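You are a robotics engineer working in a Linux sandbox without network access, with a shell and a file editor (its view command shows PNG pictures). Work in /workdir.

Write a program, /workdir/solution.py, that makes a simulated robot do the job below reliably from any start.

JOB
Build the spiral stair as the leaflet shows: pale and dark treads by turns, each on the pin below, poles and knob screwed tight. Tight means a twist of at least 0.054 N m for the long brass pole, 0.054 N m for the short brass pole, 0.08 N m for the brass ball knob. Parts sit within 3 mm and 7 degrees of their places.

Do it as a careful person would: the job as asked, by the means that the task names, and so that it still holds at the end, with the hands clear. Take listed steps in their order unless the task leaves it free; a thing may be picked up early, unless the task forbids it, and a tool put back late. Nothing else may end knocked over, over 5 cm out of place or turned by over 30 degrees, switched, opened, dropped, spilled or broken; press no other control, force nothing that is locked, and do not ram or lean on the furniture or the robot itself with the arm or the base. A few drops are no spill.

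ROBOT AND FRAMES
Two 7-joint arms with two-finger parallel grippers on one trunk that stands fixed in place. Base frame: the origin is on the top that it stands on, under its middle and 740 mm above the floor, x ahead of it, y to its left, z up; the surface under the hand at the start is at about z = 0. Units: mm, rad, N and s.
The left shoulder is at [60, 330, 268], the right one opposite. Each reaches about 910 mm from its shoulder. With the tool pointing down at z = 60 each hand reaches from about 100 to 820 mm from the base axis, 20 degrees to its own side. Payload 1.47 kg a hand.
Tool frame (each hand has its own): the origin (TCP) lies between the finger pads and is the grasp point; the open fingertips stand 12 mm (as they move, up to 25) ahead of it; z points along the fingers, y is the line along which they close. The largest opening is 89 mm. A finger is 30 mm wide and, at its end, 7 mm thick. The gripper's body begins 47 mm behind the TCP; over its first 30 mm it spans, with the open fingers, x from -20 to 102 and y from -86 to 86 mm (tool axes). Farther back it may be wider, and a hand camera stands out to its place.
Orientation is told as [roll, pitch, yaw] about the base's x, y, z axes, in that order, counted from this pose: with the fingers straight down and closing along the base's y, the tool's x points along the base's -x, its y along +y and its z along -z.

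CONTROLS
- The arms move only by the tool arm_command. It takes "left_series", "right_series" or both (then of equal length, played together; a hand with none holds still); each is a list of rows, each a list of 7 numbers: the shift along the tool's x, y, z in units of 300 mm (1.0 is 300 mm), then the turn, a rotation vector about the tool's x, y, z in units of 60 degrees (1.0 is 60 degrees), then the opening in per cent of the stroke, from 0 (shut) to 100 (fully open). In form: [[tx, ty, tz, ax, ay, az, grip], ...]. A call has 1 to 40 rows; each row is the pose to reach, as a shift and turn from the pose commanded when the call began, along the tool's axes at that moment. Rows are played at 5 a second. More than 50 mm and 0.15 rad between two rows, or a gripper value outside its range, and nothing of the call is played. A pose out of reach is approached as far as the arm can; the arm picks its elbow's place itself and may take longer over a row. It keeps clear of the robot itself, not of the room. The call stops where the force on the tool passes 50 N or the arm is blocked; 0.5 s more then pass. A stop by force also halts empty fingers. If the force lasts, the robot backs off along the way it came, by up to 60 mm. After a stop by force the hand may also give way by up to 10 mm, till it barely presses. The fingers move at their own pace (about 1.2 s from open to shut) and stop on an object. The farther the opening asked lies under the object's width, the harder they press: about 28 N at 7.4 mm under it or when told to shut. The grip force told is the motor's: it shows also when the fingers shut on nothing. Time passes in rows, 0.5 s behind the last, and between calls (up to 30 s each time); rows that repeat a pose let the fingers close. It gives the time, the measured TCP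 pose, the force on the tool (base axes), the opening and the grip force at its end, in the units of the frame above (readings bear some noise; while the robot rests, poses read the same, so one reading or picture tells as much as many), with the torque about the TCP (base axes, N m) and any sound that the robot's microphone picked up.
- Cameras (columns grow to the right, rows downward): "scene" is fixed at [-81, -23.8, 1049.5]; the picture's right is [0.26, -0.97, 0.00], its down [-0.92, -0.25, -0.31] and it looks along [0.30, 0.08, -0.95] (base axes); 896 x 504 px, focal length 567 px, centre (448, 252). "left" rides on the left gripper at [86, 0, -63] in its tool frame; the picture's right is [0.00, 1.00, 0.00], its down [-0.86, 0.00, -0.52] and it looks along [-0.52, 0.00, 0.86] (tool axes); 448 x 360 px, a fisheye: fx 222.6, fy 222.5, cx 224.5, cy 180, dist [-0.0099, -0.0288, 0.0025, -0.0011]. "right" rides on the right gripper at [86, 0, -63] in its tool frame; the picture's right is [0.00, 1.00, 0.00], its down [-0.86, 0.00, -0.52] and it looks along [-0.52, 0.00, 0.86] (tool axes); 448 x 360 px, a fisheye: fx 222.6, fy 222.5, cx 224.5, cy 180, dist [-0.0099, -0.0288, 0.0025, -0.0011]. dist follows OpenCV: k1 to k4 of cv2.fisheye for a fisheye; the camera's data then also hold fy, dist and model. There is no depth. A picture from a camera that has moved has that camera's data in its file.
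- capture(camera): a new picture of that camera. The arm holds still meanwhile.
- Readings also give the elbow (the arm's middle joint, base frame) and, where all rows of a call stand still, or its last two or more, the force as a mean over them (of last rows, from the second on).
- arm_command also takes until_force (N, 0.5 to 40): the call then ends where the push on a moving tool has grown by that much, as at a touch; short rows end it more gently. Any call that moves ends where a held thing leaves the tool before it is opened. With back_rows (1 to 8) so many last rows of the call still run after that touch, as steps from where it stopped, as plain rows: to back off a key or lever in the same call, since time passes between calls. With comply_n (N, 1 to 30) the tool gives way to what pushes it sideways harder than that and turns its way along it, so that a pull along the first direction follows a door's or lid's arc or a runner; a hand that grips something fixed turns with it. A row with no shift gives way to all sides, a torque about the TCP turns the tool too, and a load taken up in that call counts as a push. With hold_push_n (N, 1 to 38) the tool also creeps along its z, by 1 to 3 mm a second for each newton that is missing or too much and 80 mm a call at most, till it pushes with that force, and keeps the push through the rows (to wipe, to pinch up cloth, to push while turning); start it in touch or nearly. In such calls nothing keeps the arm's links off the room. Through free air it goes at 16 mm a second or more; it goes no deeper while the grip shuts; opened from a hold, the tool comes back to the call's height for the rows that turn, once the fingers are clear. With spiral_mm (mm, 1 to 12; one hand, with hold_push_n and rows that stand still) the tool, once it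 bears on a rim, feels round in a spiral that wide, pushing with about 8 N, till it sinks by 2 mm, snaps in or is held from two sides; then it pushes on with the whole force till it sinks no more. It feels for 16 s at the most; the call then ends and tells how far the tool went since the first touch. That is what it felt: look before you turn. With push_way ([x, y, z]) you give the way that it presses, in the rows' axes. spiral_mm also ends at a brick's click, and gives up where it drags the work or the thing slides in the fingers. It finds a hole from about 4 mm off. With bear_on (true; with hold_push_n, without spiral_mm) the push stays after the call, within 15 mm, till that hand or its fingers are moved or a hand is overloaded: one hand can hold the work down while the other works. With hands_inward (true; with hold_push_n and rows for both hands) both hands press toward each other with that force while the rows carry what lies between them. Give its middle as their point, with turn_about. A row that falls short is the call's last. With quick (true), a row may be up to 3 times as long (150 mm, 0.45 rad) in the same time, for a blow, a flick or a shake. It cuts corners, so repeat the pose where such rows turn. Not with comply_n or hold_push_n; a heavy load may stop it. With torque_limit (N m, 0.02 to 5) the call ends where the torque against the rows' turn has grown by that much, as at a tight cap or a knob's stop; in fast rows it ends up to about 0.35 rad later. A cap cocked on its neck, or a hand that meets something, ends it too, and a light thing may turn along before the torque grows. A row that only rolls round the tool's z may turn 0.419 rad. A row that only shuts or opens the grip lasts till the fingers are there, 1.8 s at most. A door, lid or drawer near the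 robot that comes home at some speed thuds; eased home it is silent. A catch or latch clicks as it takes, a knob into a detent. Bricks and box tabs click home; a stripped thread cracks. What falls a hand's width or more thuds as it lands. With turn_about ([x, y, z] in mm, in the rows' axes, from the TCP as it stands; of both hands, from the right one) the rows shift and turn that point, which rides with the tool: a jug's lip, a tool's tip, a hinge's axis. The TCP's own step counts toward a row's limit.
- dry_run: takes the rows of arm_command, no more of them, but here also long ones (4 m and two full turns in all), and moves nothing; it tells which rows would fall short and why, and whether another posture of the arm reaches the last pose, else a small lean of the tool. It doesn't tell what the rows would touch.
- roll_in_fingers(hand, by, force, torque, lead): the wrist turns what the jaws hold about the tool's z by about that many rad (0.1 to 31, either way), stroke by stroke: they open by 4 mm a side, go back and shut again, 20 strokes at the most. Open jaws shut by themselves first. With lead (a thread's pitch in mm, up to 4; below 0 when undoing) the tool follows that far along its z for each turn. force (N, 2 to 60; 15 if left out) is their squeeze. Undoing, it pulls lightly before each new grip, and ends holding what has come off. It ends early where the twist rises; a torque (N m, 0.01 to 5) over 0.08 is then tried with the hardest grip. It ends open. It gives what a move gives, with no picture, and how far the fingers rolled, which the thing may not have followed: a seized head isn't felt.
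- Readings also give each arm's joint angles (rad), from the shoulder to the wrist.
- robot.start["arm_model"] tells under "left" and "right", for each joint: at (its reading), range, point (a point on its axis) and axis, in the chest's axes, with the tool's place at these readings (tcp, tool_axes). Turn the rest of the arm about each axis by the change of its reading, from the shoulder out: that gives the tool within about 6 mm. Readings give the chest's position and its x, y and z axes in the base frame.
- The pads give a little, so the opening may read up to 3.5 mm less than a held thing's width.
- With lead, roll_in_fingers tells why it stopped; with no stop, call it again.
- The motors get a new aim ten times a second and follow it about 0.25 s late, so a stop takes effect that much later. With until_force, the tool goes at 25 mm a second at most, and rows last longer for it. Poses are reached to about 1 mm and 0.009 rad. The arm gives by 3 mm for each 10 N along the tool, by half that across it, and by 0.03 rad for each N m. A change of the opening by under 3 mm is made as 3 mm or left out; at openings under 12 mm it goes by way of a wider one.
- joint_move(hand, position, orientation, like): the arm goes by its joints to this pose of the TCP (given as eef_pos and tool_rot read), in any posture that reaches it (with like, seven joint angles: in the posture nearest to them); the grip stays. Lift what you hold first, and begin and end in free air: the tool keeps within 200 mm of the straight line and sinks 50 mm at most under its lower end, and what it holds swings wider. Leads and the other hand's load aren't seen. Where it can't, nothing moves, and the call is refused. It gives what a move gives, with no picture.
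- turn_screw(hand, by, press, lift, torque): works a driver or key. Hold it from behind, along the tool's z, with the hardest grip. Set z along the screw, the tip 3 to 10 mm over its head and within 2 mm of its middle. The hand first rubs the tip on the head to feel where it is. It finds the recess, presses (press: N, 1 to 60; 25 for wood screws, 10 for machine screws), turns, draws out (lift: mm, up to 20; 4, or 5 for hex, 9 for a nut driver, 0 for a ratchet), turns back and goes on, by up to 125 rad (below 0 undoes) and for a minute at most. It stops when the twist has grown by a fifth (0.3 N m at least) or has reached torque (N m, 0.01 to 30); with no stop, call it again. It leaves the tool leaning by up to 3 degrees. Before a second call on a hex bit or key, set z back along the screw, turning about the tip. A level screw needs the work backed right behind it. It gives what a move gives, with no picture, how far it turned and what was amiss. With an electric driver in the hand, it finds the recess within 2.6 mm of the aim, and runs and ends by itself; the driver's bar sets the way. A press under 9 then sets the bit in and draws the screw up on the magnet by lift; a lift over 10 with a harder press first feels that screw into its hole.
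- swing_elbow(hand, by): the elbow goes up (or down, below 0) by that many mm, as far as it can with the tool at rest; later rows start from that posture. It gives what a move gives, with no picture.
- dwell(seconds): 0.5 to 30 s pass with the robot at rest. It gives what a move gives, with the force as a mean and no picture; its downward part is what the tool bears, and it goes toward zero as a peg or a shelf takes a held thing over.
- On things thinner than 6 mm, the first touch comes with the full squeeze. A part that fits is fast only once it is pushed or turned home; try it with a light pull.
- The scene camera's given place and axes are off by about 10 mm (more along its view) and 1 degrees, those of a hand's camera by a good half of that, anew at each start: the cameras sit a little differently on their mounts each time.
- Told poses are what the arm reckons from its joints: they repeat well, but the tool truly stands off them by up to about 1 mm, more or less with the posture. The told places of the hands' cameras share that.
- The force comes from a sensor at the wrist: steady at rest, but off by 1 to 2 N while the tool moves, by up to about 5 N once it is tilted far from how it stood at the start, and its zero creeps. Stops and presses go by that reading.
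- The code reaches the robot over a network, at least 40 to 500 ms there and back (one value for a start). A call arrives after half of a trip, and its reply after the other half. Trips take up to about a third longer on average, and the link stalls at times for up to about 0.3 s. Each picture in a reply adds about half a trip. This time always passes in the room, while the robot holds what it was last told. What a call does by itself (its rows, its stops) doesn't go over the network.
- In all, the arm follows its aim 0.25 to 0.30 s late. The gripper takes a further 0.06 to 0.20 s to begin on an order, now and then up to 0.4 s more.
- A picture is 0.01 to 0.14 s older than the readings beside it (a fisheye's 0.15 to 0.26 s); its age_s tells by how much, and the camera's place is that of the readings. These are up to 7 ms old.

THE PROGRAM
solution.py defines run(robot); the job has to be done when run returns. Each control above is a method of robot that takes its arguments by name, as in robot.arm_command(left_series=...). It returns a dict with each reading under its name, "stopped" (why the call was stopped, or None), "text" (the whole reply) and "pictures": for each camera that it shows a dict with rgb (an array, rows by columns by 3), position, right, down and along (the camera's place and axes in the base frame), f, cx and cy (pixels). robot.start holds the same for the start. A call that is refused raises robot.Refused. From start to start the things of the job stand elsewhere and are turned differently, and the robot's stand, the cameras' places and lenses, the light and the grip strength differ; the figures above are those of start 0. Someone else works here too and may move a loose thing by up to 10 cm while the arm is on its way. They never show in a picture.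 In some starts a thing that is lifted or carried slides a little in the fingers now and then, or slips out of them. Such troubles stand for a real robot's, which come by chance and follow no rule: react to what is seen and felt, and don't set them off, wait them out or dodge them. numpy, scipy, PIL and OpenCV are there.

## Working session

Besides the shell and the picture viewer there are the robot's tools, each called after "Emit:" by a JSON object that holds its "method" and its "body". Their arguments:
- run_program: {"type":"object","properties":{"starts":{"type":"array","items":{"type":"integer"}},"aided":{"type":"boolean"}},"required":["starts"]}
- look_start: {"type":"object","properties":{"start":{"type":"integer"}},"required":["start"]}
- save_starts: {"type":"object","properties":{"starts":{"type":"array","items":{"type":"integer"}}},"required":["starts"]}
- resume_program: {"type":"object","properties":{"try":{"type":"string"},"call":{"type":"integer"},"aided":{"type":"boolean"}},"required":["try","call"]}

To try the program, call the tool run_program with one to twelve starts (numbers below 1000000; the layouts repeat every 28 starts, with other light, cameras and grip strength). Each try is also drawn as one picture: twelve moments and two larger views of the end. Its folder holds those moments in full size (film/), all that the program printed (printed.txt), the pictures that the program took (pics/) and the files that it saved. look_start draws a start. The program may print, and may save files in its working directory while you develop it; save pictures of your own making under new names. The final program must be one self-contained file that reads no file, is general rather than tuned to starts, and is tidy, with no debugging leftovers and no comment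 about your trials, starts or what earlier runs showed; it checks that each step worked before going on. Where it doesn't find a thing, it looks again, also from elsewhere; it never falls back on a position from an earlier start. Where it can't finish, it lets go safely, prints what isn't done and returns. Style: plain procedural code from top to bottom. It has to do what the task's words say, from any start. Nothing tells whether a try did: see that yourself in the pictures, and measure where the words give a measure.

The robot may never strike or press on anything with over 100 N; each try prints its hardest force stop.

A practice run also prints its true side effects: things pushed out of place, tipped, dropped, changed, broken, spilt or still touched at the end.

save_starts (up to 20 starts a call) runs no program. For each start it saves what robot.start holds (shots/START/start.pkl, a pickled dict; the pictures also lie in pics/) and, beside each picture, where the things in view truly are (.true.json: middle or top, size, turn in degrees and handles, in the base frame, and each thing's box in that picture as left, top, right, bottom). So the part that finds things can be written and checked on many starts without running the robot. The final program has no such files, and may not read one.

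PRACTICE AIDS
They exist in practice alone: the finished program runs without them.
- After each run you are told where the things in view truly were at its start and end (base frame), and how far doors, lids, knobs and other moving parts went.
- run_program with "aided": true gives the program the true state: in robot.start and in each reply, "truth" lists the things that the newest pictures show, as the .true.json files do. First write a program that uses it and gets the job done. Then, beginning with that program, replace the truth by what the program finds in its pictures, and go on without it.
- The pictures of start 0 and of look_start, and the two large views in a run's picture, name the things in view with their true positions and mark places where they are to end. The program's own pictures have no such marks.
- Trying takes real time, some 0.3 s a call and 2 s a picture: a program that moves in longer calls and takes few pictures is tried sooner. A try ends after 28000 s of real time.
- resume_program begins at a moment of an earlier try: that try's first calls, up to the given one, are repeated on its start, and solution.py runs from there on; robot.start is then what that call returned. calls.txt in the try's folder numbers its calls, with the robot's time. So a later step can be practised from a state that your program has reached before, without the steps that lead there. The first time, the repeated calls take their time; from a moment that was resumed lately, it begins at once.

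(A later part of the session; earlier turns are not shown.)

```bash
cd /workdir; ls; wc -l src/*.py
```

```text
build.sh
cal1.py
cal2.py
cal3.py
dev.py
drops.py
exp_head.py
ff.py
ff2.pkl
ff49.pkl
ffx.pkl
final.py
kin.py
mock.py
mockall.sh
mockjob.py
mont.py
pics
runs
sets.py
shapes.py
shots
show.py
solution.py
src
src_025
start0
sub.py
t_debug.py
t_jm.py
t_survey.py
t_x.py
truthall.py
ts.py
vis.py
why.py
  188 src/a_shapes.py
   80 src/b2_fallen.py
  451 src/b_vision.py
  297 src/c_motion.py
  691 src/d_job.py
 1707 total
```

```bash
cd /workdir; grep -v -E "^  \[[0-9]+\] (feel|line_up|see_load|pick_up|check_seated|choose)|is on|: none" runs/028_start44/debug.txt | tail -80 | cut -c1-260; cat runs/028_start44/printed.txt | tail
```

```text
  [52] take_stock True 12v 18s stair [324.5, -79.5, 10.0] y0.1 l0.0 tre0.91P tre0.87D tre0.85P tre0.85D tre0.83P tre0.80P tre0.78D tre0.78D tre0.76D tre0.76P lan0.70 tre0.65P lon0.63 sho0.53 kno0.71/l81
    74 roll_in_fingers ['time: 222.1', 'fingers rolled: 1.955', 'strokes: 3', 'stopped: the twist at the wrist rose to the torque asked for'] [324.8, -80.0, 149.4] [325.1, -481.8, 249.6]
tread 2: it sticks on the pole; lining it up again
tread 2: it sticks on the pole
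  [205] take_stock True 9v 16s stair [324.7, -78.4, 10.0] y0.1 l0.0 tre0.88P tre0.82D tre0.81D tre0.79D tre0.79P tre0.79D tre0.77P tre0.75P lan0.74 tre0.74P tre0.72D sho0.51 kno0.70/l81
    423 roll_in_fingers ['time: 1010.5', 'fingers rolled: 1.885', 'strokes: 3', 'stopped: the twist at the wrist rose to the torque asked for'] [325.2, -80.4, 234.4] [325.2, -481.2, 250.3]
tread 11: no hand has room to take it
  [544] take_stock True 6v 15s stair [325.2, -78.3, 10.0] y-0.2 l0.0 lan0.71 tre0.61P kno0.70/l81
tread 11: no hand has room to take it
  [572] take_stock True 6v 15s stair [325.1, -78.3, 10.0] y-0.2 l0.0 lan0.69 tre0.62P kno0.70/l81
tread 11: no hand has room to take it
  [599] take_stock True 6v 15s stair [325.2, -78.4, 10.0] y-0.2 l0.0 lan0.71 tre0.59P kno0.71/l81
tread 11: no hand has room to take it
  [627] take_stock True 6v 15s stair [325.1, -78.3, 10.0] y-0.2 l0.0 lan0.71 tre0.61P kno0.70/l81
tread 11: no hand has room to take it
  [654] take_stock True 6v 15s stair [325.0, -78.3, 10.0] y-0.2 l0.0 lan0.70 tre0.62P kno0.69/l81
tread 11: no hand has room to take it
  [682] take_stock True 6v 14s stair [325.2, -78.4, 10.0] y-0.3 l0.0 lan0.72 tre0.62P kno0.71/l81
tread 11: no hand has room to take it
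  [709] take_stock True 6v 14s stair [325.3, -78.3, 10.0] y-0.2 l0.0 lan0.71 tre0.61P kno0.68/l81
tread 11: no hand has room to take it
  [737] take_stock True 6v 14s stair [324.8, -78.2, 10.0] y-0.2 l0.0 lan0.70 tre0.59P kno0.70/l81
tread 11: no hand has room to take it
  [764] take_stock True 6v 14s stair [325.2, -78.4, 10.0] y-0.2 l0.0 lan0.71 tre0.58P kno0.69/l81
tread 11: no hand has room to take it
  [792] take_stock True 6v 16s stair [325.1, -78.3, 10.0] y-0.2 l0.0 lan0.71 tre0.61P kno0.70/l81
tread 11: no hand has room to take it
  [819] take_stock True 6v 15s stair [325.2, -78.4, 10.0] y-0.2 l0.0 lan0.70 tre0.61P kno0.70/l81
tread 11: no hand has room to take it
Stopping: too many tries at the tread 11 went wrong. Not done: tread 11, landing, knob.
calls 822 real 1469 robot 1849.6
END calls 822 real 1469 left 3
```

```bash
cd /workdir; cat src/d_job.py
```

```text
# ---------------------------------------------------------------- taking stock

# Where the cameras look from: ahead of the plinth, out to the arm's own side, height, pitch, turn in degrees.
PLINTH_TOUR = [(-70, 0, 230, 0.1, 20), (80, 20, 250, 0.2, 180)]
CLOSE_TOUR = [(-70, 0, 240, 0.1, 60), (30, 70, 240, 0.3, 100), (30, -70, 240, 0.3, 100)]
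WIDE_TOUR = {"left": [(0, -40, 300, 0.4, 100), (-20, 220, 310, 0.2, 60), (60, 330, 310, 0.3, 120)],
             "right": [(20, -30, 320, 0.3, 80), (20, 160, 310, 0.3, 100), (0, 310, 310, 0.3, 90)]}


def look(job, arm):
    return make_view(job.robot.capture(camera=arm.name)["pictures"][arm.name], arm)


def tour(job, arm, stops):
    """Pictures from these stops, or from higher up where something is in the way."""
    views = []
    if arm.grip < 100:
        set_grip(job, arm, 100)
    for ahead, out, height, pitch, degrees in stops:
        for more in (0, 40, 80, 120, 160):
            pose = camera_over(job.bench.middle + [ahead, -arm.side * out], height + more, pitch, -arm.side * degrees * DEG)
            if find_route(job, arm, pose, 12):
                travel(job, arm, pose)
                views.append(look(job, arm))
                break
    return views


def stair(job):
    return [(part.kind, part.place) for part in job.built]


def set_stair(job, pose):
    for part in job.built:
        part.pose = chain((np.array([*pose[0][:2], MAT_TOP]), spin(heading(pose[1]))), part.place)


def seats(job, step):
    """The poses in which a part can go on the stair; a round one can go on at any turn."""
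    p, R = chain(job.built[0].pose, step.place)
    return [(p, R)] if step.kind in WEDGE else [(p, spin(a)) for a in np.arange(0, 360, 30) * DEG]


def tip_height(job):
    """How high the topmost stud's tip stands."""
    return MAT_TOP + BOSS_TOP + STUD + sum(POLE_BODY.get(part.kind, 0) for part in job.built)


def on_pole(job, pose):
    return norm(pose[0][:2] - job.built[0].pose[0][:2]) < 5


def find_bench(job):
    """Find the plinth, learn how the hand cameras sit, and return the pictures taken meanwhile."""
    right, left = job.arms["right"], job.arms["left"]
    views = tour(job, right, [(0, 90, 330, 0.3, 90)]) + tour(job, left, [(0, 140, 330, 0.3, 90)])
    pose, mark = find_stair(views, (150, 480, -300, 130), alone("plinth"))
    for stop in ((-40, 170, 330, 0.3, 60), (0, 30, 330, 0.3, 110)):
        if mark < 0.5:
            park(job, left)
            pose, mark = find_stair(tour(job, right, [stop]), (120, 520, -340, 170), alone("plinth"))
    if mark < 0.5:
        raise Trouble("the plinth is not to be seen")
    job.bench, job.built = bench_round(*pose[0][:2]), [Record(kind="plinth", place=(np.zeros(3), np.eye(3)))]
    set_stair(job, pose)
    for arm in (left, right):
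        park(job, partner(job, arm))
        views += tour(job, arm, WIDE_TOUR[arm.name][::-1] + PLINTH_TOUR)
        set_stair(job, calibrate([view for view in views if view.arm is arm], job.built[0].pose))
    return views


def follow_stair(job, views):
    """Find the stair again, where it was or anywhere near. Returns whether it was found."""
    x, y, _ = job.built[0].pose[0]
    near = best_views(views, job.built[0].pose[0])
    poses = [fit(near, stair(job), (job.built[0].pose[0], spin(a) @ job.built[0].pose[1]), LEVEL) for a in (0, 4 * DEG, -4 * DEG)]
    pose, mark = max(((pose, quality(near, stair(job), pose)) for pose in poses), key=lambda entry: entry[1])
    if mark < 0.4:
        pose, mark = max((pose, mark), find_stair(views, (x - 160, x + 160, y - 200, y + 200), stair(job)), key=lambda entry: entry[1])
    if mark > 0.3:
        set_stair(job, pose)
    return mark > 0.3


def left_on_pole(job, views, kind):
    """A step that hangs on the pole at whatever height and turn, or None."""
    seat = chain(job.built[0].pose, job.steps[0].place)[0]
    near = best_views(views, seat + 30 * UP, 4)
    guesses = [(seat + z * UP, spin(a) @ DROOP) for z in np.arange(0, tip_height(job) - seat[2], 3) for a in np.arange(0, 360, 4) * DEG]
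    part = near and best_fit(near, kind, likeliest(near, kind, guesses, 5), (1, 1, 5, 0.05, 0.05, 0.3), outlines(job.built))
    return part if part and part.quality > GOOD and on_pole(job, part.pose) and part.pose[0][2] > seat[2] - 5 else None


def missing(job):
    """The kinds of the parts that are still needed and have not been found."""
    kinds = [step.kind for step in job.steps]
    for part in job.loose:
        kinds.remove(part.kind)
    return kinds


def tell_colours(job, views, before):
    """Treads that have not moved keep their colour; of the others the lightest are the pale ones."""
    treads, unknown = [part for part in job.loose if part.kind == "tread"], []
    for part in treads:
        same = [old for old in before if old.kind == "tread" and old.seen and at_pose(old.pose, part.pose, 8, 0.2)]
        part.pale, part.seen = bool(same) and same[0].pale, True
        unknown += [] if same else [(brightness(views, part), part)]
    lacking = sum(step.pale for step in job.steps) - sum(part.pale for part in treads)
    for rank, (light, part) in enumerate(sorted(unknown, key=lambda entry: -entry[0])):
        part.seen = "tread" not in missing(job)
        part.pale = rank < lacking if part.seen else light > 1.15


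def take_stock(job, views, spots=()):
    """Find the stair and the parts that are still to go on it; fallen ones are looked for round the spots.
    Returns whether all were found."""
    if not follow_stair(job, views):
        return False
    x, y = job.bench.middle
    area, before, doubtful = (x - 230, x + 260, y - 470, y + 470), job.loose, []
    job.loose = []
    for part in find_steps(views, area, job.built, len(job.steps) + 10) if len(job.steps) > 1 else ():
        (job.loose if part.quality > GOOD and part.kind in missing(job) else doubtful).append(part)
    for kind in POLE_BODY:
        if kind in missing(job):
            poles = [part for part in job.loose if part.kind in POLE_BODY]
            job.loose += filter(None, [find_pole(views, area, kind, job.built, poles)])
    feet = [part.pose[0] for part in job.loose if part.kind in POLE_BODY]
    if len(feet) == 2 and abs(norm(feet[0] - feet[1]) - 56) < 4:
        job.fixtures = [Record(kind="holder", pose=((feet[0] + feet[1]) / 2, spin(np.arctan2(*(feet[0] - feet[1])[1::-1]))))]
    knob = find_knob(views, area, things(job), outlines(job.built))
    job.loose += [knob] if knob and knob.quality > GOOD else []
    if job.steps[0].kind in WEDGE and job.steps[0].kind in missing(job):
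        job.loose += filter(None, [left_on_pole(job, views, job.steps[0].kind)])
    hints = [middle_of(part)[:2] for part in doubtful[:2] + [knob] if part and part.quality > 0.42 and part.kind in missing(job)]
    for spot in [*spots[:1], *hints, *spots[1:]]:
        for kind in missing(job)[:3]:
            job.loose = apart(job.loose + list(filter(None, [find_fallen(views, kind, spot, outlines(things(job)))])))
    tell_colours(job, views, before)
    return not missing(job)


def survey(job, part=None):
    """Look closely where a part was last and over the whole mat, and again from elsewhere while any is missing."""
    views, spots = [], []
    if part:
        spots = [middle_of(part)[:2]]
        ahead, left = spots[0] - job.bench.middle
        arm = job.arms[HANDS[int(left > 0)]]
        park(job, partner(job, arm))
        views += tour(job, arm, np.array(CLOSE_TOUR) + [ahead, abs(left), 50 * (part.kind in POLE_BODY), 0, 0])
    for ahead, out, degrees in ((0, 0, 0), (-50, 45, -30), (45, -45, 30)):
        for arm in sorted(job.arms.values(), key=lambda arm: arm.parked):
            park(job, partner(job, arm))
            views += tour(job, arm, np.array(WIDE_TOUR[arm.name]) + [ahead, out, 0, 0, degrees])
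        everywhere = [job.bench.middle + [x, y] for y in (0, 190, -190, 380, -380) for x in (110, -90)]
        if take_stock(job, views, spots + everywhere * (ahead != 0)):
            return


# ---------------------------------------------------------------- ways to hold a part

OPENING = 45   # per cent, round a part
HOVER = 75.0


def grip_of(spot, between, R, width, mark=0.0, mounts=False, back=0.0):
    """A way to hold a part, with a spot of it at a point between the fingers: the tool's pose in the part's axes, the
    width it takes, a mark against it, whether the part can go on the stair like that, and how far the hand has to
    come and go along its fingers."""
    return Record(pose=(spot - R @ between, R), width=width, mark=mark, mounts=mounts, back=back)


def slant(pitch, yaw):
    return tool_axes(0, pitch * DEG, yaw * DEG)


def clear_of_rest(kind, grip, way):
    """Whether an open hand that comes from this way misses what stands up on a step, other than what it grips."""
    rest = SPHERES[kind][SPHERES[kind][:, 2] > 7]
    rest = rest[norm(rest[:, :2] - outward(grip.pose, 22 * UP)[:2]) > 8]
    return all(box_gap(hand_boxes(OPENING * 0.89), np.c_[inward(shifted(grip.pose, far * way), rest[:, :3]), rest[:, 3]]) > 1
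               for far in range(0, 60, 10))


def step_grips(kind):
    """A step is mounted by its hub, with the hand leaning back so that the pole passes between palm and camera.
    To be shifted it may be taken from any side, a tread also by its baluster."""
    behind, baluster = WEDGE[kind] / DEG - 180, np.array([*polar(63.2, 10.5), 28])
    mounting = [grip_of(9.5 * UP, [4, 0, 25], slant(26, behind + aside), 24, abs(aside) / 6, True) for aside in range(-45, 46, 15)]
    stances = ((8.5, 0, 0), (10.5, -4, 22), (11.5, -4, 40), (11.5, 0, 0), (12.5, -6, 22), (12.5, -8, 40))   # the last ones: by the mat's edge
    shifting = [grip_of(height * UP, [x, 0, 25], slant(pitch, behind + aside), 24, pitch / 10 + height - 8.5)
                for height, x, pitch in stances for aside in range(0, 360, 20)]
    if kind == "tread":
        shifting += [grip_of(baluster, [4, 0, 25], slant(pitch, yaw), 2.5, 12) for pitch in (26, 40) for yaw in range(0, 360, 20)]
    return mounting + [grip for grip in shifting if clear_of_rest(kind, grip, UP)]


def step_pinches(kind):
    """A step that has fallen over is pinched by the faces of its plate or of its hub."""
    middle, half = WEDGE[kind] / DEG, WEDGE[kind] / DEG - 1.2   # its sides run this far to the left and right
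    edges = [(np.add(polar(along, middle + side * half), polar(2, middle + side * (half + 90))), middle + side * (half + 90), 6)
             for side in (1, -1) for along in (34, 58)]
    edges += [((0, 0), middle + aside, RISE) for aside in (135, 180, 225)]
    pinches = []
    for xy, outside, width in edges:
        for aside in (0, 25, -25, 50, -50):
            z = np.array([*polar(-1, outside + aside), 0])
            pinches += [grip_of(np.array([*xy, width / 2]), [0, 0, 25 if width < RISE else 20], np.array([np.cross(y, z), y, z]).T,
                                width, abs(aside) / 10, back=25) for y in (UP, -UP)]
    return [grip for grip in pinches if clear_of_rest(kind, grip, -grip.pose[1][:, 2])]


def lying_grips(spot, between, rest, widths):
    """Grips on a round part that lies like this; widths tells what it measures at each turn of the hand."""
    grips = [grip_of(rest @ spot, between, slant(pitch, yaw + back), width, width / 2 + abs(pitch - 5) / 10)
             for pitch in (0, 30, -30) for yaw, width in widths.items() for back in (0, 180)]
    for grip in grips:
        grip.pose = chain((np.zeros(3), rest.T), grip.pose)
    return grips


def knob_grips():
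    """Along its axis to screw it on, slanting to stand it up, and from any side to shift it as it stands or lies."""
    ball_middle, turns = BALL_MIDDLE * UP, range(0, 360, 30)
    return ([grip_of(ball_middle, [0, 0, 15], slant(0, yaw), 24, 0, True) for yaw in turns]
            + [grip_of(ball_middle, [0, 0, 18], slant(pitch, 180), 24, abs(pitch - 53) / 3) for pitch in (48, 53, 58)]
            + [grip_of(ball_middle, [0, 0, 18], slant(30, yaw), 24, 10) for yaw in turns]
            + lying_grips(16 * UP, [0, 0, 19], KNOB_LYING, {0: 24, 15: 24, -15: 24, 90: 31}))


def pole_grips(body):
    """Along its axis to screw it on, slanting to stand it up, and across to shift it as it lies."""
    middle = (body / 2 + 8) * UP
    return ([grip_of((body - 9) * UP, [0, 0, 0], slant(0, yaw), 12, 0, True) for yaw in range(0, 360, 30)]
            + [grip_of(middle, [-4, 0, 24], slant(-pitch, 0), 12, abs(pitch - 45) / 3) for pitch in (35, 45, 55)]
            + [grip_of(middle, [4, 0, 23], slant(59, 180), 12, 5)]
            + lying_grips(middle, [0, 0, 22], turn([0, 90 * DEG, 0]), {0: 12}))


GRIPS = {"tread": step_grips("tread"), "landing": step_grips("landing"), "knob": knob_grips(),
         **{kind: pole_grips(body) for kind, body in POLE_BODY.items()}}
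PINCHES = {kind: step_pinches(kind) for kind in WEDGE}


# ---------------------------------------------------------------- planning a step

def drawn_back(tool, grip):
    return shifted(tool, -grip.back * tool[1][:, 2])


def hover(job, pose):
    """How far a part has to be lifted from a pose to be clear."""
    return max(HOVER, (tip_height(job) + 15 - pose[0][2]) * on_pole(job, pose))


def room(job, arm, tool, grip, rise, cloud):
    """The smallest gap round an open hand that comes down on a pose."""
    near = drawn_back(tool, grip)
    over = shifted(near, rise * UP)
    q = posture(arm, over) if tool[1][2, 2] < -0.5 else None
    if not within_limits(arm, q, 0.15):
        return -np.inf
    return line_gap(job, arm, q, sweep(over, near, 30) + [tool] * bool(grip.back), OPENING * 0.89, cloud)[0]


def imagine(job, arm, tool, part=None, grip=None):
    """The job and the arm as they would be with this hand at a pose, holding a part, and the other at rest."""
    arms = {name: Record(**vars(real)) for name, real in job.arms.items()}
    for ghost in arms.values():
        ghost.aim = tool if ghost.name == arm.name else rest_pose(job, ghost)
        ghost.q, ghost.width, ghost.grip = posture(ghost, ghost.aim), OPENING * 0.89, OPENING
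    arms[arm.name].held, arms[arm.name].in_hand = part, grip and invert(grip.pose)
    return Record(**{**vars(job), "arms": arms}), arms[arm.name]


def clouds_for(job, arm, part):
    """The obstacles for a hand that works on a part: all, and those other than the stair's poles."""
    resting = imagine(job, arm, rest_pose(job, arm), part)
    return obstacles(*resting), obstacles(*resting, [other for other in job.built if other.kind in POLE_BODY])


def holds_at(job, part, pose, grips):
    """The holds that have room to take a part from a pose, the best first."""
    found, rise = [], hover(job, pose)
    for arm in job.arms.values():
        clouds = clouds_for(job, arm, part)
        for grip in grips:
            tool = chain(pose, grip.pose)
            gap = room(job, arm, tool, grip, rise, clouds[int(on_pole(job, pose))])
            if gap > 4 and (grip.mounts or not on_pole(job, pose)):
                mark = grip.mark + 20 * sum(arm is other and at_pose(tool, tried, 10, 0.4) for other, tried in job.failed)
< truncated lines 295-361 >
...ile first := first_that_fits(job, part, [hold], hopeful):
            rest = moves_by_way_of(job, step, part, first.goal, places, stops - 1)
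            if rest:
                return [first] + rest
            hopeful = [place for place in hopeful if place is not first.goal]
    return None


def choose(job, step):
    """The part to take for a step, and the fewest moves that get it on to the stair or, if it has fallen, upright.
    One that has fallen or lies on something else comes first."""
    parts = [part for part in job.loose if part.kind == step.kind and (step.kind != "tread" or part.pale == step.pale)]
    parts.sort(key=lambda part: norm(part.pose[0] - job.built[0].pose[0]))
    astray = [part for part in parts if has_fallen(part) or middle_of(part)[2] > SPHERES[part.kind][:, 2].mean() + MAT_TOP + 5]
    for group in (astray, [part for part in parts if all(part is not other for other in astray)]):
        for stops in range(3):
            for part in group:
                if not has_fallen(part):
                    moves = moves_by_way_of(job, step, part, part.pose, resting_places(job, part) if stops else [], stops)
                else:
                    holds = [] if stops else holds_at(job, part, part.pose, PINCHES[part.kind])
                    moves = list(filter(None, [first_that_fits(job, part, holds, resting_places(job, part))]))
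                if moves:
                    return part, moves
    raise Trouble("no hand has room to take it" if parts else "it is not to be seen")


# ---------------------------------------------------------------- taking and putting down

def check_hold(job, arm):
    if arm.width < 1.2:
        raise Trouble(f"the {release(job, arm).kind} is no longer in the fingers")


def height_over(arm, tool):
    return arm.pose[0][2] - tool[0][2]


def rise(job, arm, by):
    move(job, arm, shifted(arm.aim, by * UP), 20)


def see_again(job, part, view):
    """Measure a part from close by, just before it is taken."""
    blockers = outlines(other for other in things(job) if other is not part)
    if part.kind == "knob":
        ball_middle = outward(part.pose, BALL_MIDDLE * UP)
        seen = best_fit([view], "knob", [part.pose], (8, 8, 0.1, 0.002, 0.002, 0.3), blockers)
        other = knob_at([view], ball_middle, blockers)
        seen = other if other.quality > seen.quality + 0.05 else seen
        if seen.pose[1][:, 2] @ part.pose[1][:, 2] < 0.9:
            raise Trouble("it lies another way than it seemed")
    else:
        guesses = [shifted(part.pose, [dx, dy, 0]) for dx, dy in ((0, 0), (3, 0), (-3, 0), (0, 3), (0, -3))]
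        freedom = (8, 8, 1, 0.03, 0.03, 0.1) if part.kind in WEDGE else (8, 8, 0.3, 0.002, 0.002, 0.1 if lean(part.pose[1]) > 0.3 else 1e-4)
        seen = best_fit([view], part.kind, guesses, freedom, blockers)
    if seen.quality < (0.35 if part.kind in POLE_BODY or has_fallen(part) else 0.42):
        raise Trouble("it is no longer where it was")
    part.pose = seen.pose


def pick_up(job, arm, part, grip):
    park(job, partner(job, arm))
    arm.grip, lift = OPENING, hover(job, part.pose)
    travel(job, arm, shifted(drawn_back(chain(part.pose, grip.pose), grip), lift * UP))
    see_again(job, part, look(job, arm))
    tool = chain(part.pose, grip.pose)
    near = drawn_back(tool, grip)
    move(job, arm, shifted(near, (lift - 5) * UP))
    if (feel(job, arm, shifted(near, 8 * UP), 6) or grip.back and feel(job, arm, near, 5, 2.0) or feel(job, arm, tool, 5, 1.5)):
        if norm(arm.pose[0] - tool[0]) > 4:
            raise Trouble("something is in the fingers' way")
        rise(job, arm, 1.5)
    set_grip(job, arm, 0)
    if abs(arm.width - grip.width) > max(0.22 * grip.width, 1.6):
        set_grip(job, arm, OPENING)
        raise Trouble("the fingers did not close on it as they should")
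    arm.held, arm.in_hand, arm.holding = part, chain(invert(arm.pose), part.pose), grip
    arm.in_hand[0][1] = invert(grip.pose)[0][1]   # the fingers have centred it
    if on_pole(job, part.pose) and feel(job, arm, shifted(arm.aim, (lift - 10) * UP), 15):
        raise Trouble("it does not come off the pole")
    rise(job, arm, 10 if on_pole(job, part.pose) else lift)
    check_hold(job, arm)


def see_load(job, arm, view):
    """Measure how the held part sits in the fingers, where it may have slid. Returns whether it was made out."""
    check_hold(job, arm)
    kind, pinch = arm.held.kind, np.array([0, 0, 18])
    if kind == "knob":   # its ball hides the rest
        return True
    freedom = (3, 3, 3, 0.1, 0.1, 0.1) if kind in WEDGE else (1, 1, 1, 0.01, 0.01, 0.01)
    changes = [(slide * UP, np.eye(3)) for slide in (0, 3, 6, 9, -4)]
    changes += [(pinch - R @ pinch, R) for R in (turn([0, pitch, 0]) for pitch in (0.04, -0.04, 0.1, -0.1, 0.2, -0.2, 0.35, -0.35))]
    guesses = [chain(view.tool, chain(change, arm.in_hand)) for change in changes]
    seen, other = best_fit([view], kind, guesses[:1], freedom), best_fit([view], kind, guesses[1:], freedom)
    seen = other if other.quality > seen.quality + 0.04 else seen
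    if seen.quality > 0.35:
        arm.in_hand = chain(invert(view.tool), seen.pose)
    return seen.quality > 0.35


def let_go(job, arm, by):
    release(job, arm)
    set_grip(job, arm, OPENING)
    if arm.holding.back:
        move(job, arm, drawn_back(arm.aim, arm.holding), 3)
    rise(job, arm, by)


def put_down(job, arm, pose):
    travel(job, arm, shifted(chain(pose, invert(arm.in_hand)), HOVER * UP))
    see_load(job, arm, look(job, arm))
    tool = chain(pose, invert(arm.in_hand))
    move(job, arm, shifted(tool, (HOVER - 5) * UP))
    if not feel(job, arm, shifted(tool, 6 * UP), 6):
        feel(job, arm, shifted(tool, -6 * UP), 4, 1.0)
    if height_over(arm, tool) > 8:
        raise Trouble("something lies where it was to be put down")
    let_go(job, arm, HOVER)


def put_aside(job, arm):
    """Put the held part down wherever there is room for it."""
    part = arm.held
    grip = Record(**{**vars(arm.holding), "pose": invert(arm.in_hand)})
    hold = Record(arm=arm, grip=grip, over=shifted(arm.aim, 20 * UP), clouds=clouds_for(job, arm, part))
    way = first_that_fits(job, part, [hold], resting_places(job, part))
    put_down(job, arm, way.goal if way else part.pose)


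# ---------------------------------------------------------------- building

PROBES = [(0, 0)] + [polar(size, a) for size, count in ((1.1, 6), (2.2, 12)) for a in np.arange(count) * 360 / count]
SIDEWAYS_STIFFNESS = 2.5   # N per mm
TIGHT = {"long pole": 0.085, "short pole": 0.085, "knob": 0.12}   # N m, half as much again as is asked
THREAD = {"long pole": 6 * np.pi, "short pole": 6 * np.pi, "knob": 12 * np.pi}   # the turn that runs it down


def line_up(job, arm, step, seat):
    """Hold the part beside the stair's top, and measure both in one picture. Returns the tool's pose with the
    part seated."""
    travel(job, arm, beside_stair(job, step.kind, seat, chain(seat, invert(arm.in_hand))))
    view = look(job, arm)
    if not see_load(job, arm, view):
        raise Trouble("it cannot be made out in the fingers")
    load = chain(view.tool, arm.in_hand)
    blockers = [(step.kind, load)]
    pose = fit([view], stair(job), job.built[0].pose, LEVEL, blockers=blockers)
    if quality([view], stair(job), pose, blockers) < 0.3:
        raise Trouble("the stair is no longer where it was")
    set_stair(job, pose)
    top = [part for part in job.built if part.kind not in WEDGE][-1]
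    blockers += outlines(part for part in job.built if part is not top)
    axis = fit([view], alone(top.kind.replace("plinth", "boss")), top.pose, (2, 2, 0.01, 1e-4, 1e-4, 1e-4), (3, 2, 1.5), blockers)
    R = seats(job, step)[0][1] if step.kind in WEDGE else upright(load[1][:, 2]) @ load[1]
    return chain((np.array([*axis[0][:2], seat[0][2]]), R), invert(arm.in_hand))


def enter(job, arm, tool, rim):
    """Lower the part past a rim that lies this high over its seat, trying round about if it catches there.
    Returns the tool's pose with the part seated."""
    depth, level = 2.1 if arm.held.kind == "knob" else 4.2, rim   # the knob's thread begins sooner
    if feel(job, arm, shifted(tool, (rim + 3) * UP), 6, 2.5):
        raise Trouble("it does not go over the stud")
    for probe in PROBES:
        aim = shifted(tool, [*probe, 0])
        move(job, arm, shifted(aim, (level + 3) * UP), 10)
        unloaded = arm.force
        feel(job, arm, shifted(aim, (rim - 6.5) * UP), 6, 1.0)
        check_hold(job, arm)
        if height_over(arm, aim) < level - depth:
            return shifted(aim, (arm.force - unloaded) * [1, 1, 0] / SIDEWAYS_STIFFNESS)
        level = np.clip(height_over(arm, aim), level, rim + 1.5)
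        rise(job, arm, 3)
    raise Trouble("it does not go on")


def thread_on(job, arm, tool):
    """Slide a step down the pole and on to the pin below."""
    tool = enter(job, arm, tool, tip_height(job) - STUD - chain(tool, arm.in_hand)[0][2])
    hub = chain(tool, arm.in_hand)[0]
    if feel(job, arm, shifted(tool, 8 * UP), 9) and height_over(arm, tool) > 10:
        raise Trouble("it sticks on the pole")
    for aside in (0, 2, -2, 4, -4):
        aim = chain((hub, spin(aside * DEG)), shifted(tool, -hub))
        move(job, arm, shifted(aim, 8 * UP), 5)
        feel(job, arm, shifted(aim, -3 * UP), 6, 1.0)
        check_hold(job, arm)
        if height_over(arm, tool) < 1.6:
            return
    raise Trouble("it does not go down on its pin")


def roll(job, arm, **how):
    reply = take_readings(job, job.robot.roll_in_fingers(hand=arm.name, force=20, **how))
    arm.aim, arm.grip = arm.pose, arm.width / 0.89
    return abs(reply["fingers rolled"]), reply["stopped"] or ""


def screw_on(job, arm, tool):
    """Set a pole or the knob on the stud below, run it down and tighten it."""
    enter(job, arm, tool, STUD)
    total, stopped = 0.0, ""
    while not stopped and total < THREAD[arm.held.kind] + 20:
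        rolled, stopped = roll(job, arm, by=31, torque=TIGHT[arm.held.kind], lead=1.0)
        total += max(rolled, 1)
    if "torque asked" not in stopped or total < 0.7 * THREAD[arm.held.kind]:
        roll(job, arm, by=-min(total + 6, 31), lead=-1.0)
        set_grip(job, arm, 0)
        raise Trouble("the thread does not take")


def lift_clear(job, arm):
    """Raise a hand, over the pole's tip if it is at the stair."""
    at_stair = job.built and norm(arm.aim[0][:2] - job.built[0].pose[0][:2]) < 60
    feel(job, arm, shifted(arm.aim, max(tip_height(job) + 60 - arm.aim[0][2] if at_stair else 0, 25) * UP), 15, 5)


def mount(job, arm, step, seat):
    for last in (False, True):
        try:
            tool = line_up(job, arm, step, seat)
            clear = height_over(arm, tool)
            move(job, arm, shifted(tool, clear * UP))
            (thread_on if step.kind in WEDGE else screw_on)(job, arm, tool)
            break
        except Trouble as trouble:
            if last or arm.held is None:
                raise
            print(f"{step.name}: {trouble}; lining it up again")
            lift_clear(job, arm)
    part = arm.held
    let_go(job, arm, clear + (15 if step.kind in WEDGE else 45))
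    place = chain(step.place, (np.zeros(3), DROOP if step.kind in WEDGE else np.eye(3)))
    done = Record(kind=step.kind, place=place, pose=chain(job.built[0].pose, place))
    if step.kind in WEDGE:
        check_seated(job, done, look(job, arm))
    job.loose = [other for other in job.loose if other is not part]
    job.built.append(done)


def check_seated(job, part, view):
    seen = best_fit([view], part.kind, [part.pose], (2, 2, 2, 0.05, 0.05, 0.1), outlines(job.built))
    if seen.quality < 0.3 or not at_pose(seen.pose, part.pose, 6, 6 * DEG):
        raise Trouble("it does not sit as it should")


def back_off(job):
    """After a mishap: lift the hands clear and put down what they still hold."""
    for arm in job.arms.values():
        if not arm.parked:
            if arm.held is None and arm.grip < OPENING:
                set_grip(job, arm, OPENING)
            lift_clear(job, arm)
        if arm.held:
            check_hold(job, arm)
            put_aside(job, arm)


def try_step(job, step):
    """One try at a step. Returns whether the part is on; if not, job.last is the part that was handled."""
    job.last = None
    job.last, moves = choose(job, step)
    for way in moves:
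        try:
            pick_up(job, way.arm, job.last, way.grip)
        except Trouble:
            job.failed.append((way.arm, chain(job.last.pose, way.grip.pose)))
            raise
        if way.on_stair:
            mount(job, way.arm, step, way.goal)
        else:
            put_down(job, way.arm, way.goal)
    return moves[-1].on_stair


def do_step(job, step):
    for tries in range(12):
        try:
            if tries:
                back_off(job)
                survey(job, job.last)
            if try_step(job, step):
                return
        except (Trouble, job.robot.Refused) as trouble:
            print(f"{step.name}: {trouble}")
    raise Trouble(f"too many tries at the {step.name} went wrong")


def clear_hands(job):
    for arm in sorted(job.arms.values(), key=lambda arm: arm.parked):
        try:
            if arm.held:
                feel(job, arm, shifted(arm.aim, -arm.aim[0][2] * UP), 5)
                let_go(job, arm, HOVER)
            park(job, arm)
        except (Trouble, job.robot.Refused) as trouble:
            print(f"the {arm.name} hand is not clear: {trouble}")


def leaflet():
    """The steps in their order, each with its place in the plinth's axes."""
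    def entry(name, kind, height, angle=0.0, pale=False):
        return Record(name=name, kind=kind, pale=pale, place=((BOSS_TOP + height) * UP, spin(angle)))

    treads = [entry(f"tread {k + 1}", "tread", k * RISE, FIRST_PIN + k * 30 * DEG, k % 2 == 0) for k in range(11)]
    return ([entry("long pole", "long pole", 0)] + treads[:7] + [entry("short pole", "short pole", POLE_BODY["long pole"])] + treads[7:]
            + [entry("landing", "landing", 11 * RISE, FIRST_PIN + 330 * DEG), entry("knob", "knob", sum(POLE_BODY.values()))])


def new_job(robot):
    job = Record(robot=robot, arms={name: make_arm(robot.start, name) for name in HANDS}, bench=bench_round(320, 0),
                 built=[], loose=[], fixtures=[], failed=[], last=None, steps=leaflet())
    take_readings(job, robot.start)
    for arm in job.arms.values():
        arm.aim = arm.pose
    return job


def run(robot):
    job = new_job(robot)
    try:
        if not take_stock(job, find_bench(job)):
            survey(job)
        while job.steps:
            do_step(job, job.steps[0])
            print(job.steps.pop(0).name, "is on")
    except (Trouble, robot.Refused) as trouble:
        print(f"Stopping: {trouble}. Not done: {', '.join(step.name for step in job.steps)}.")
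    clear_hands(job)
```

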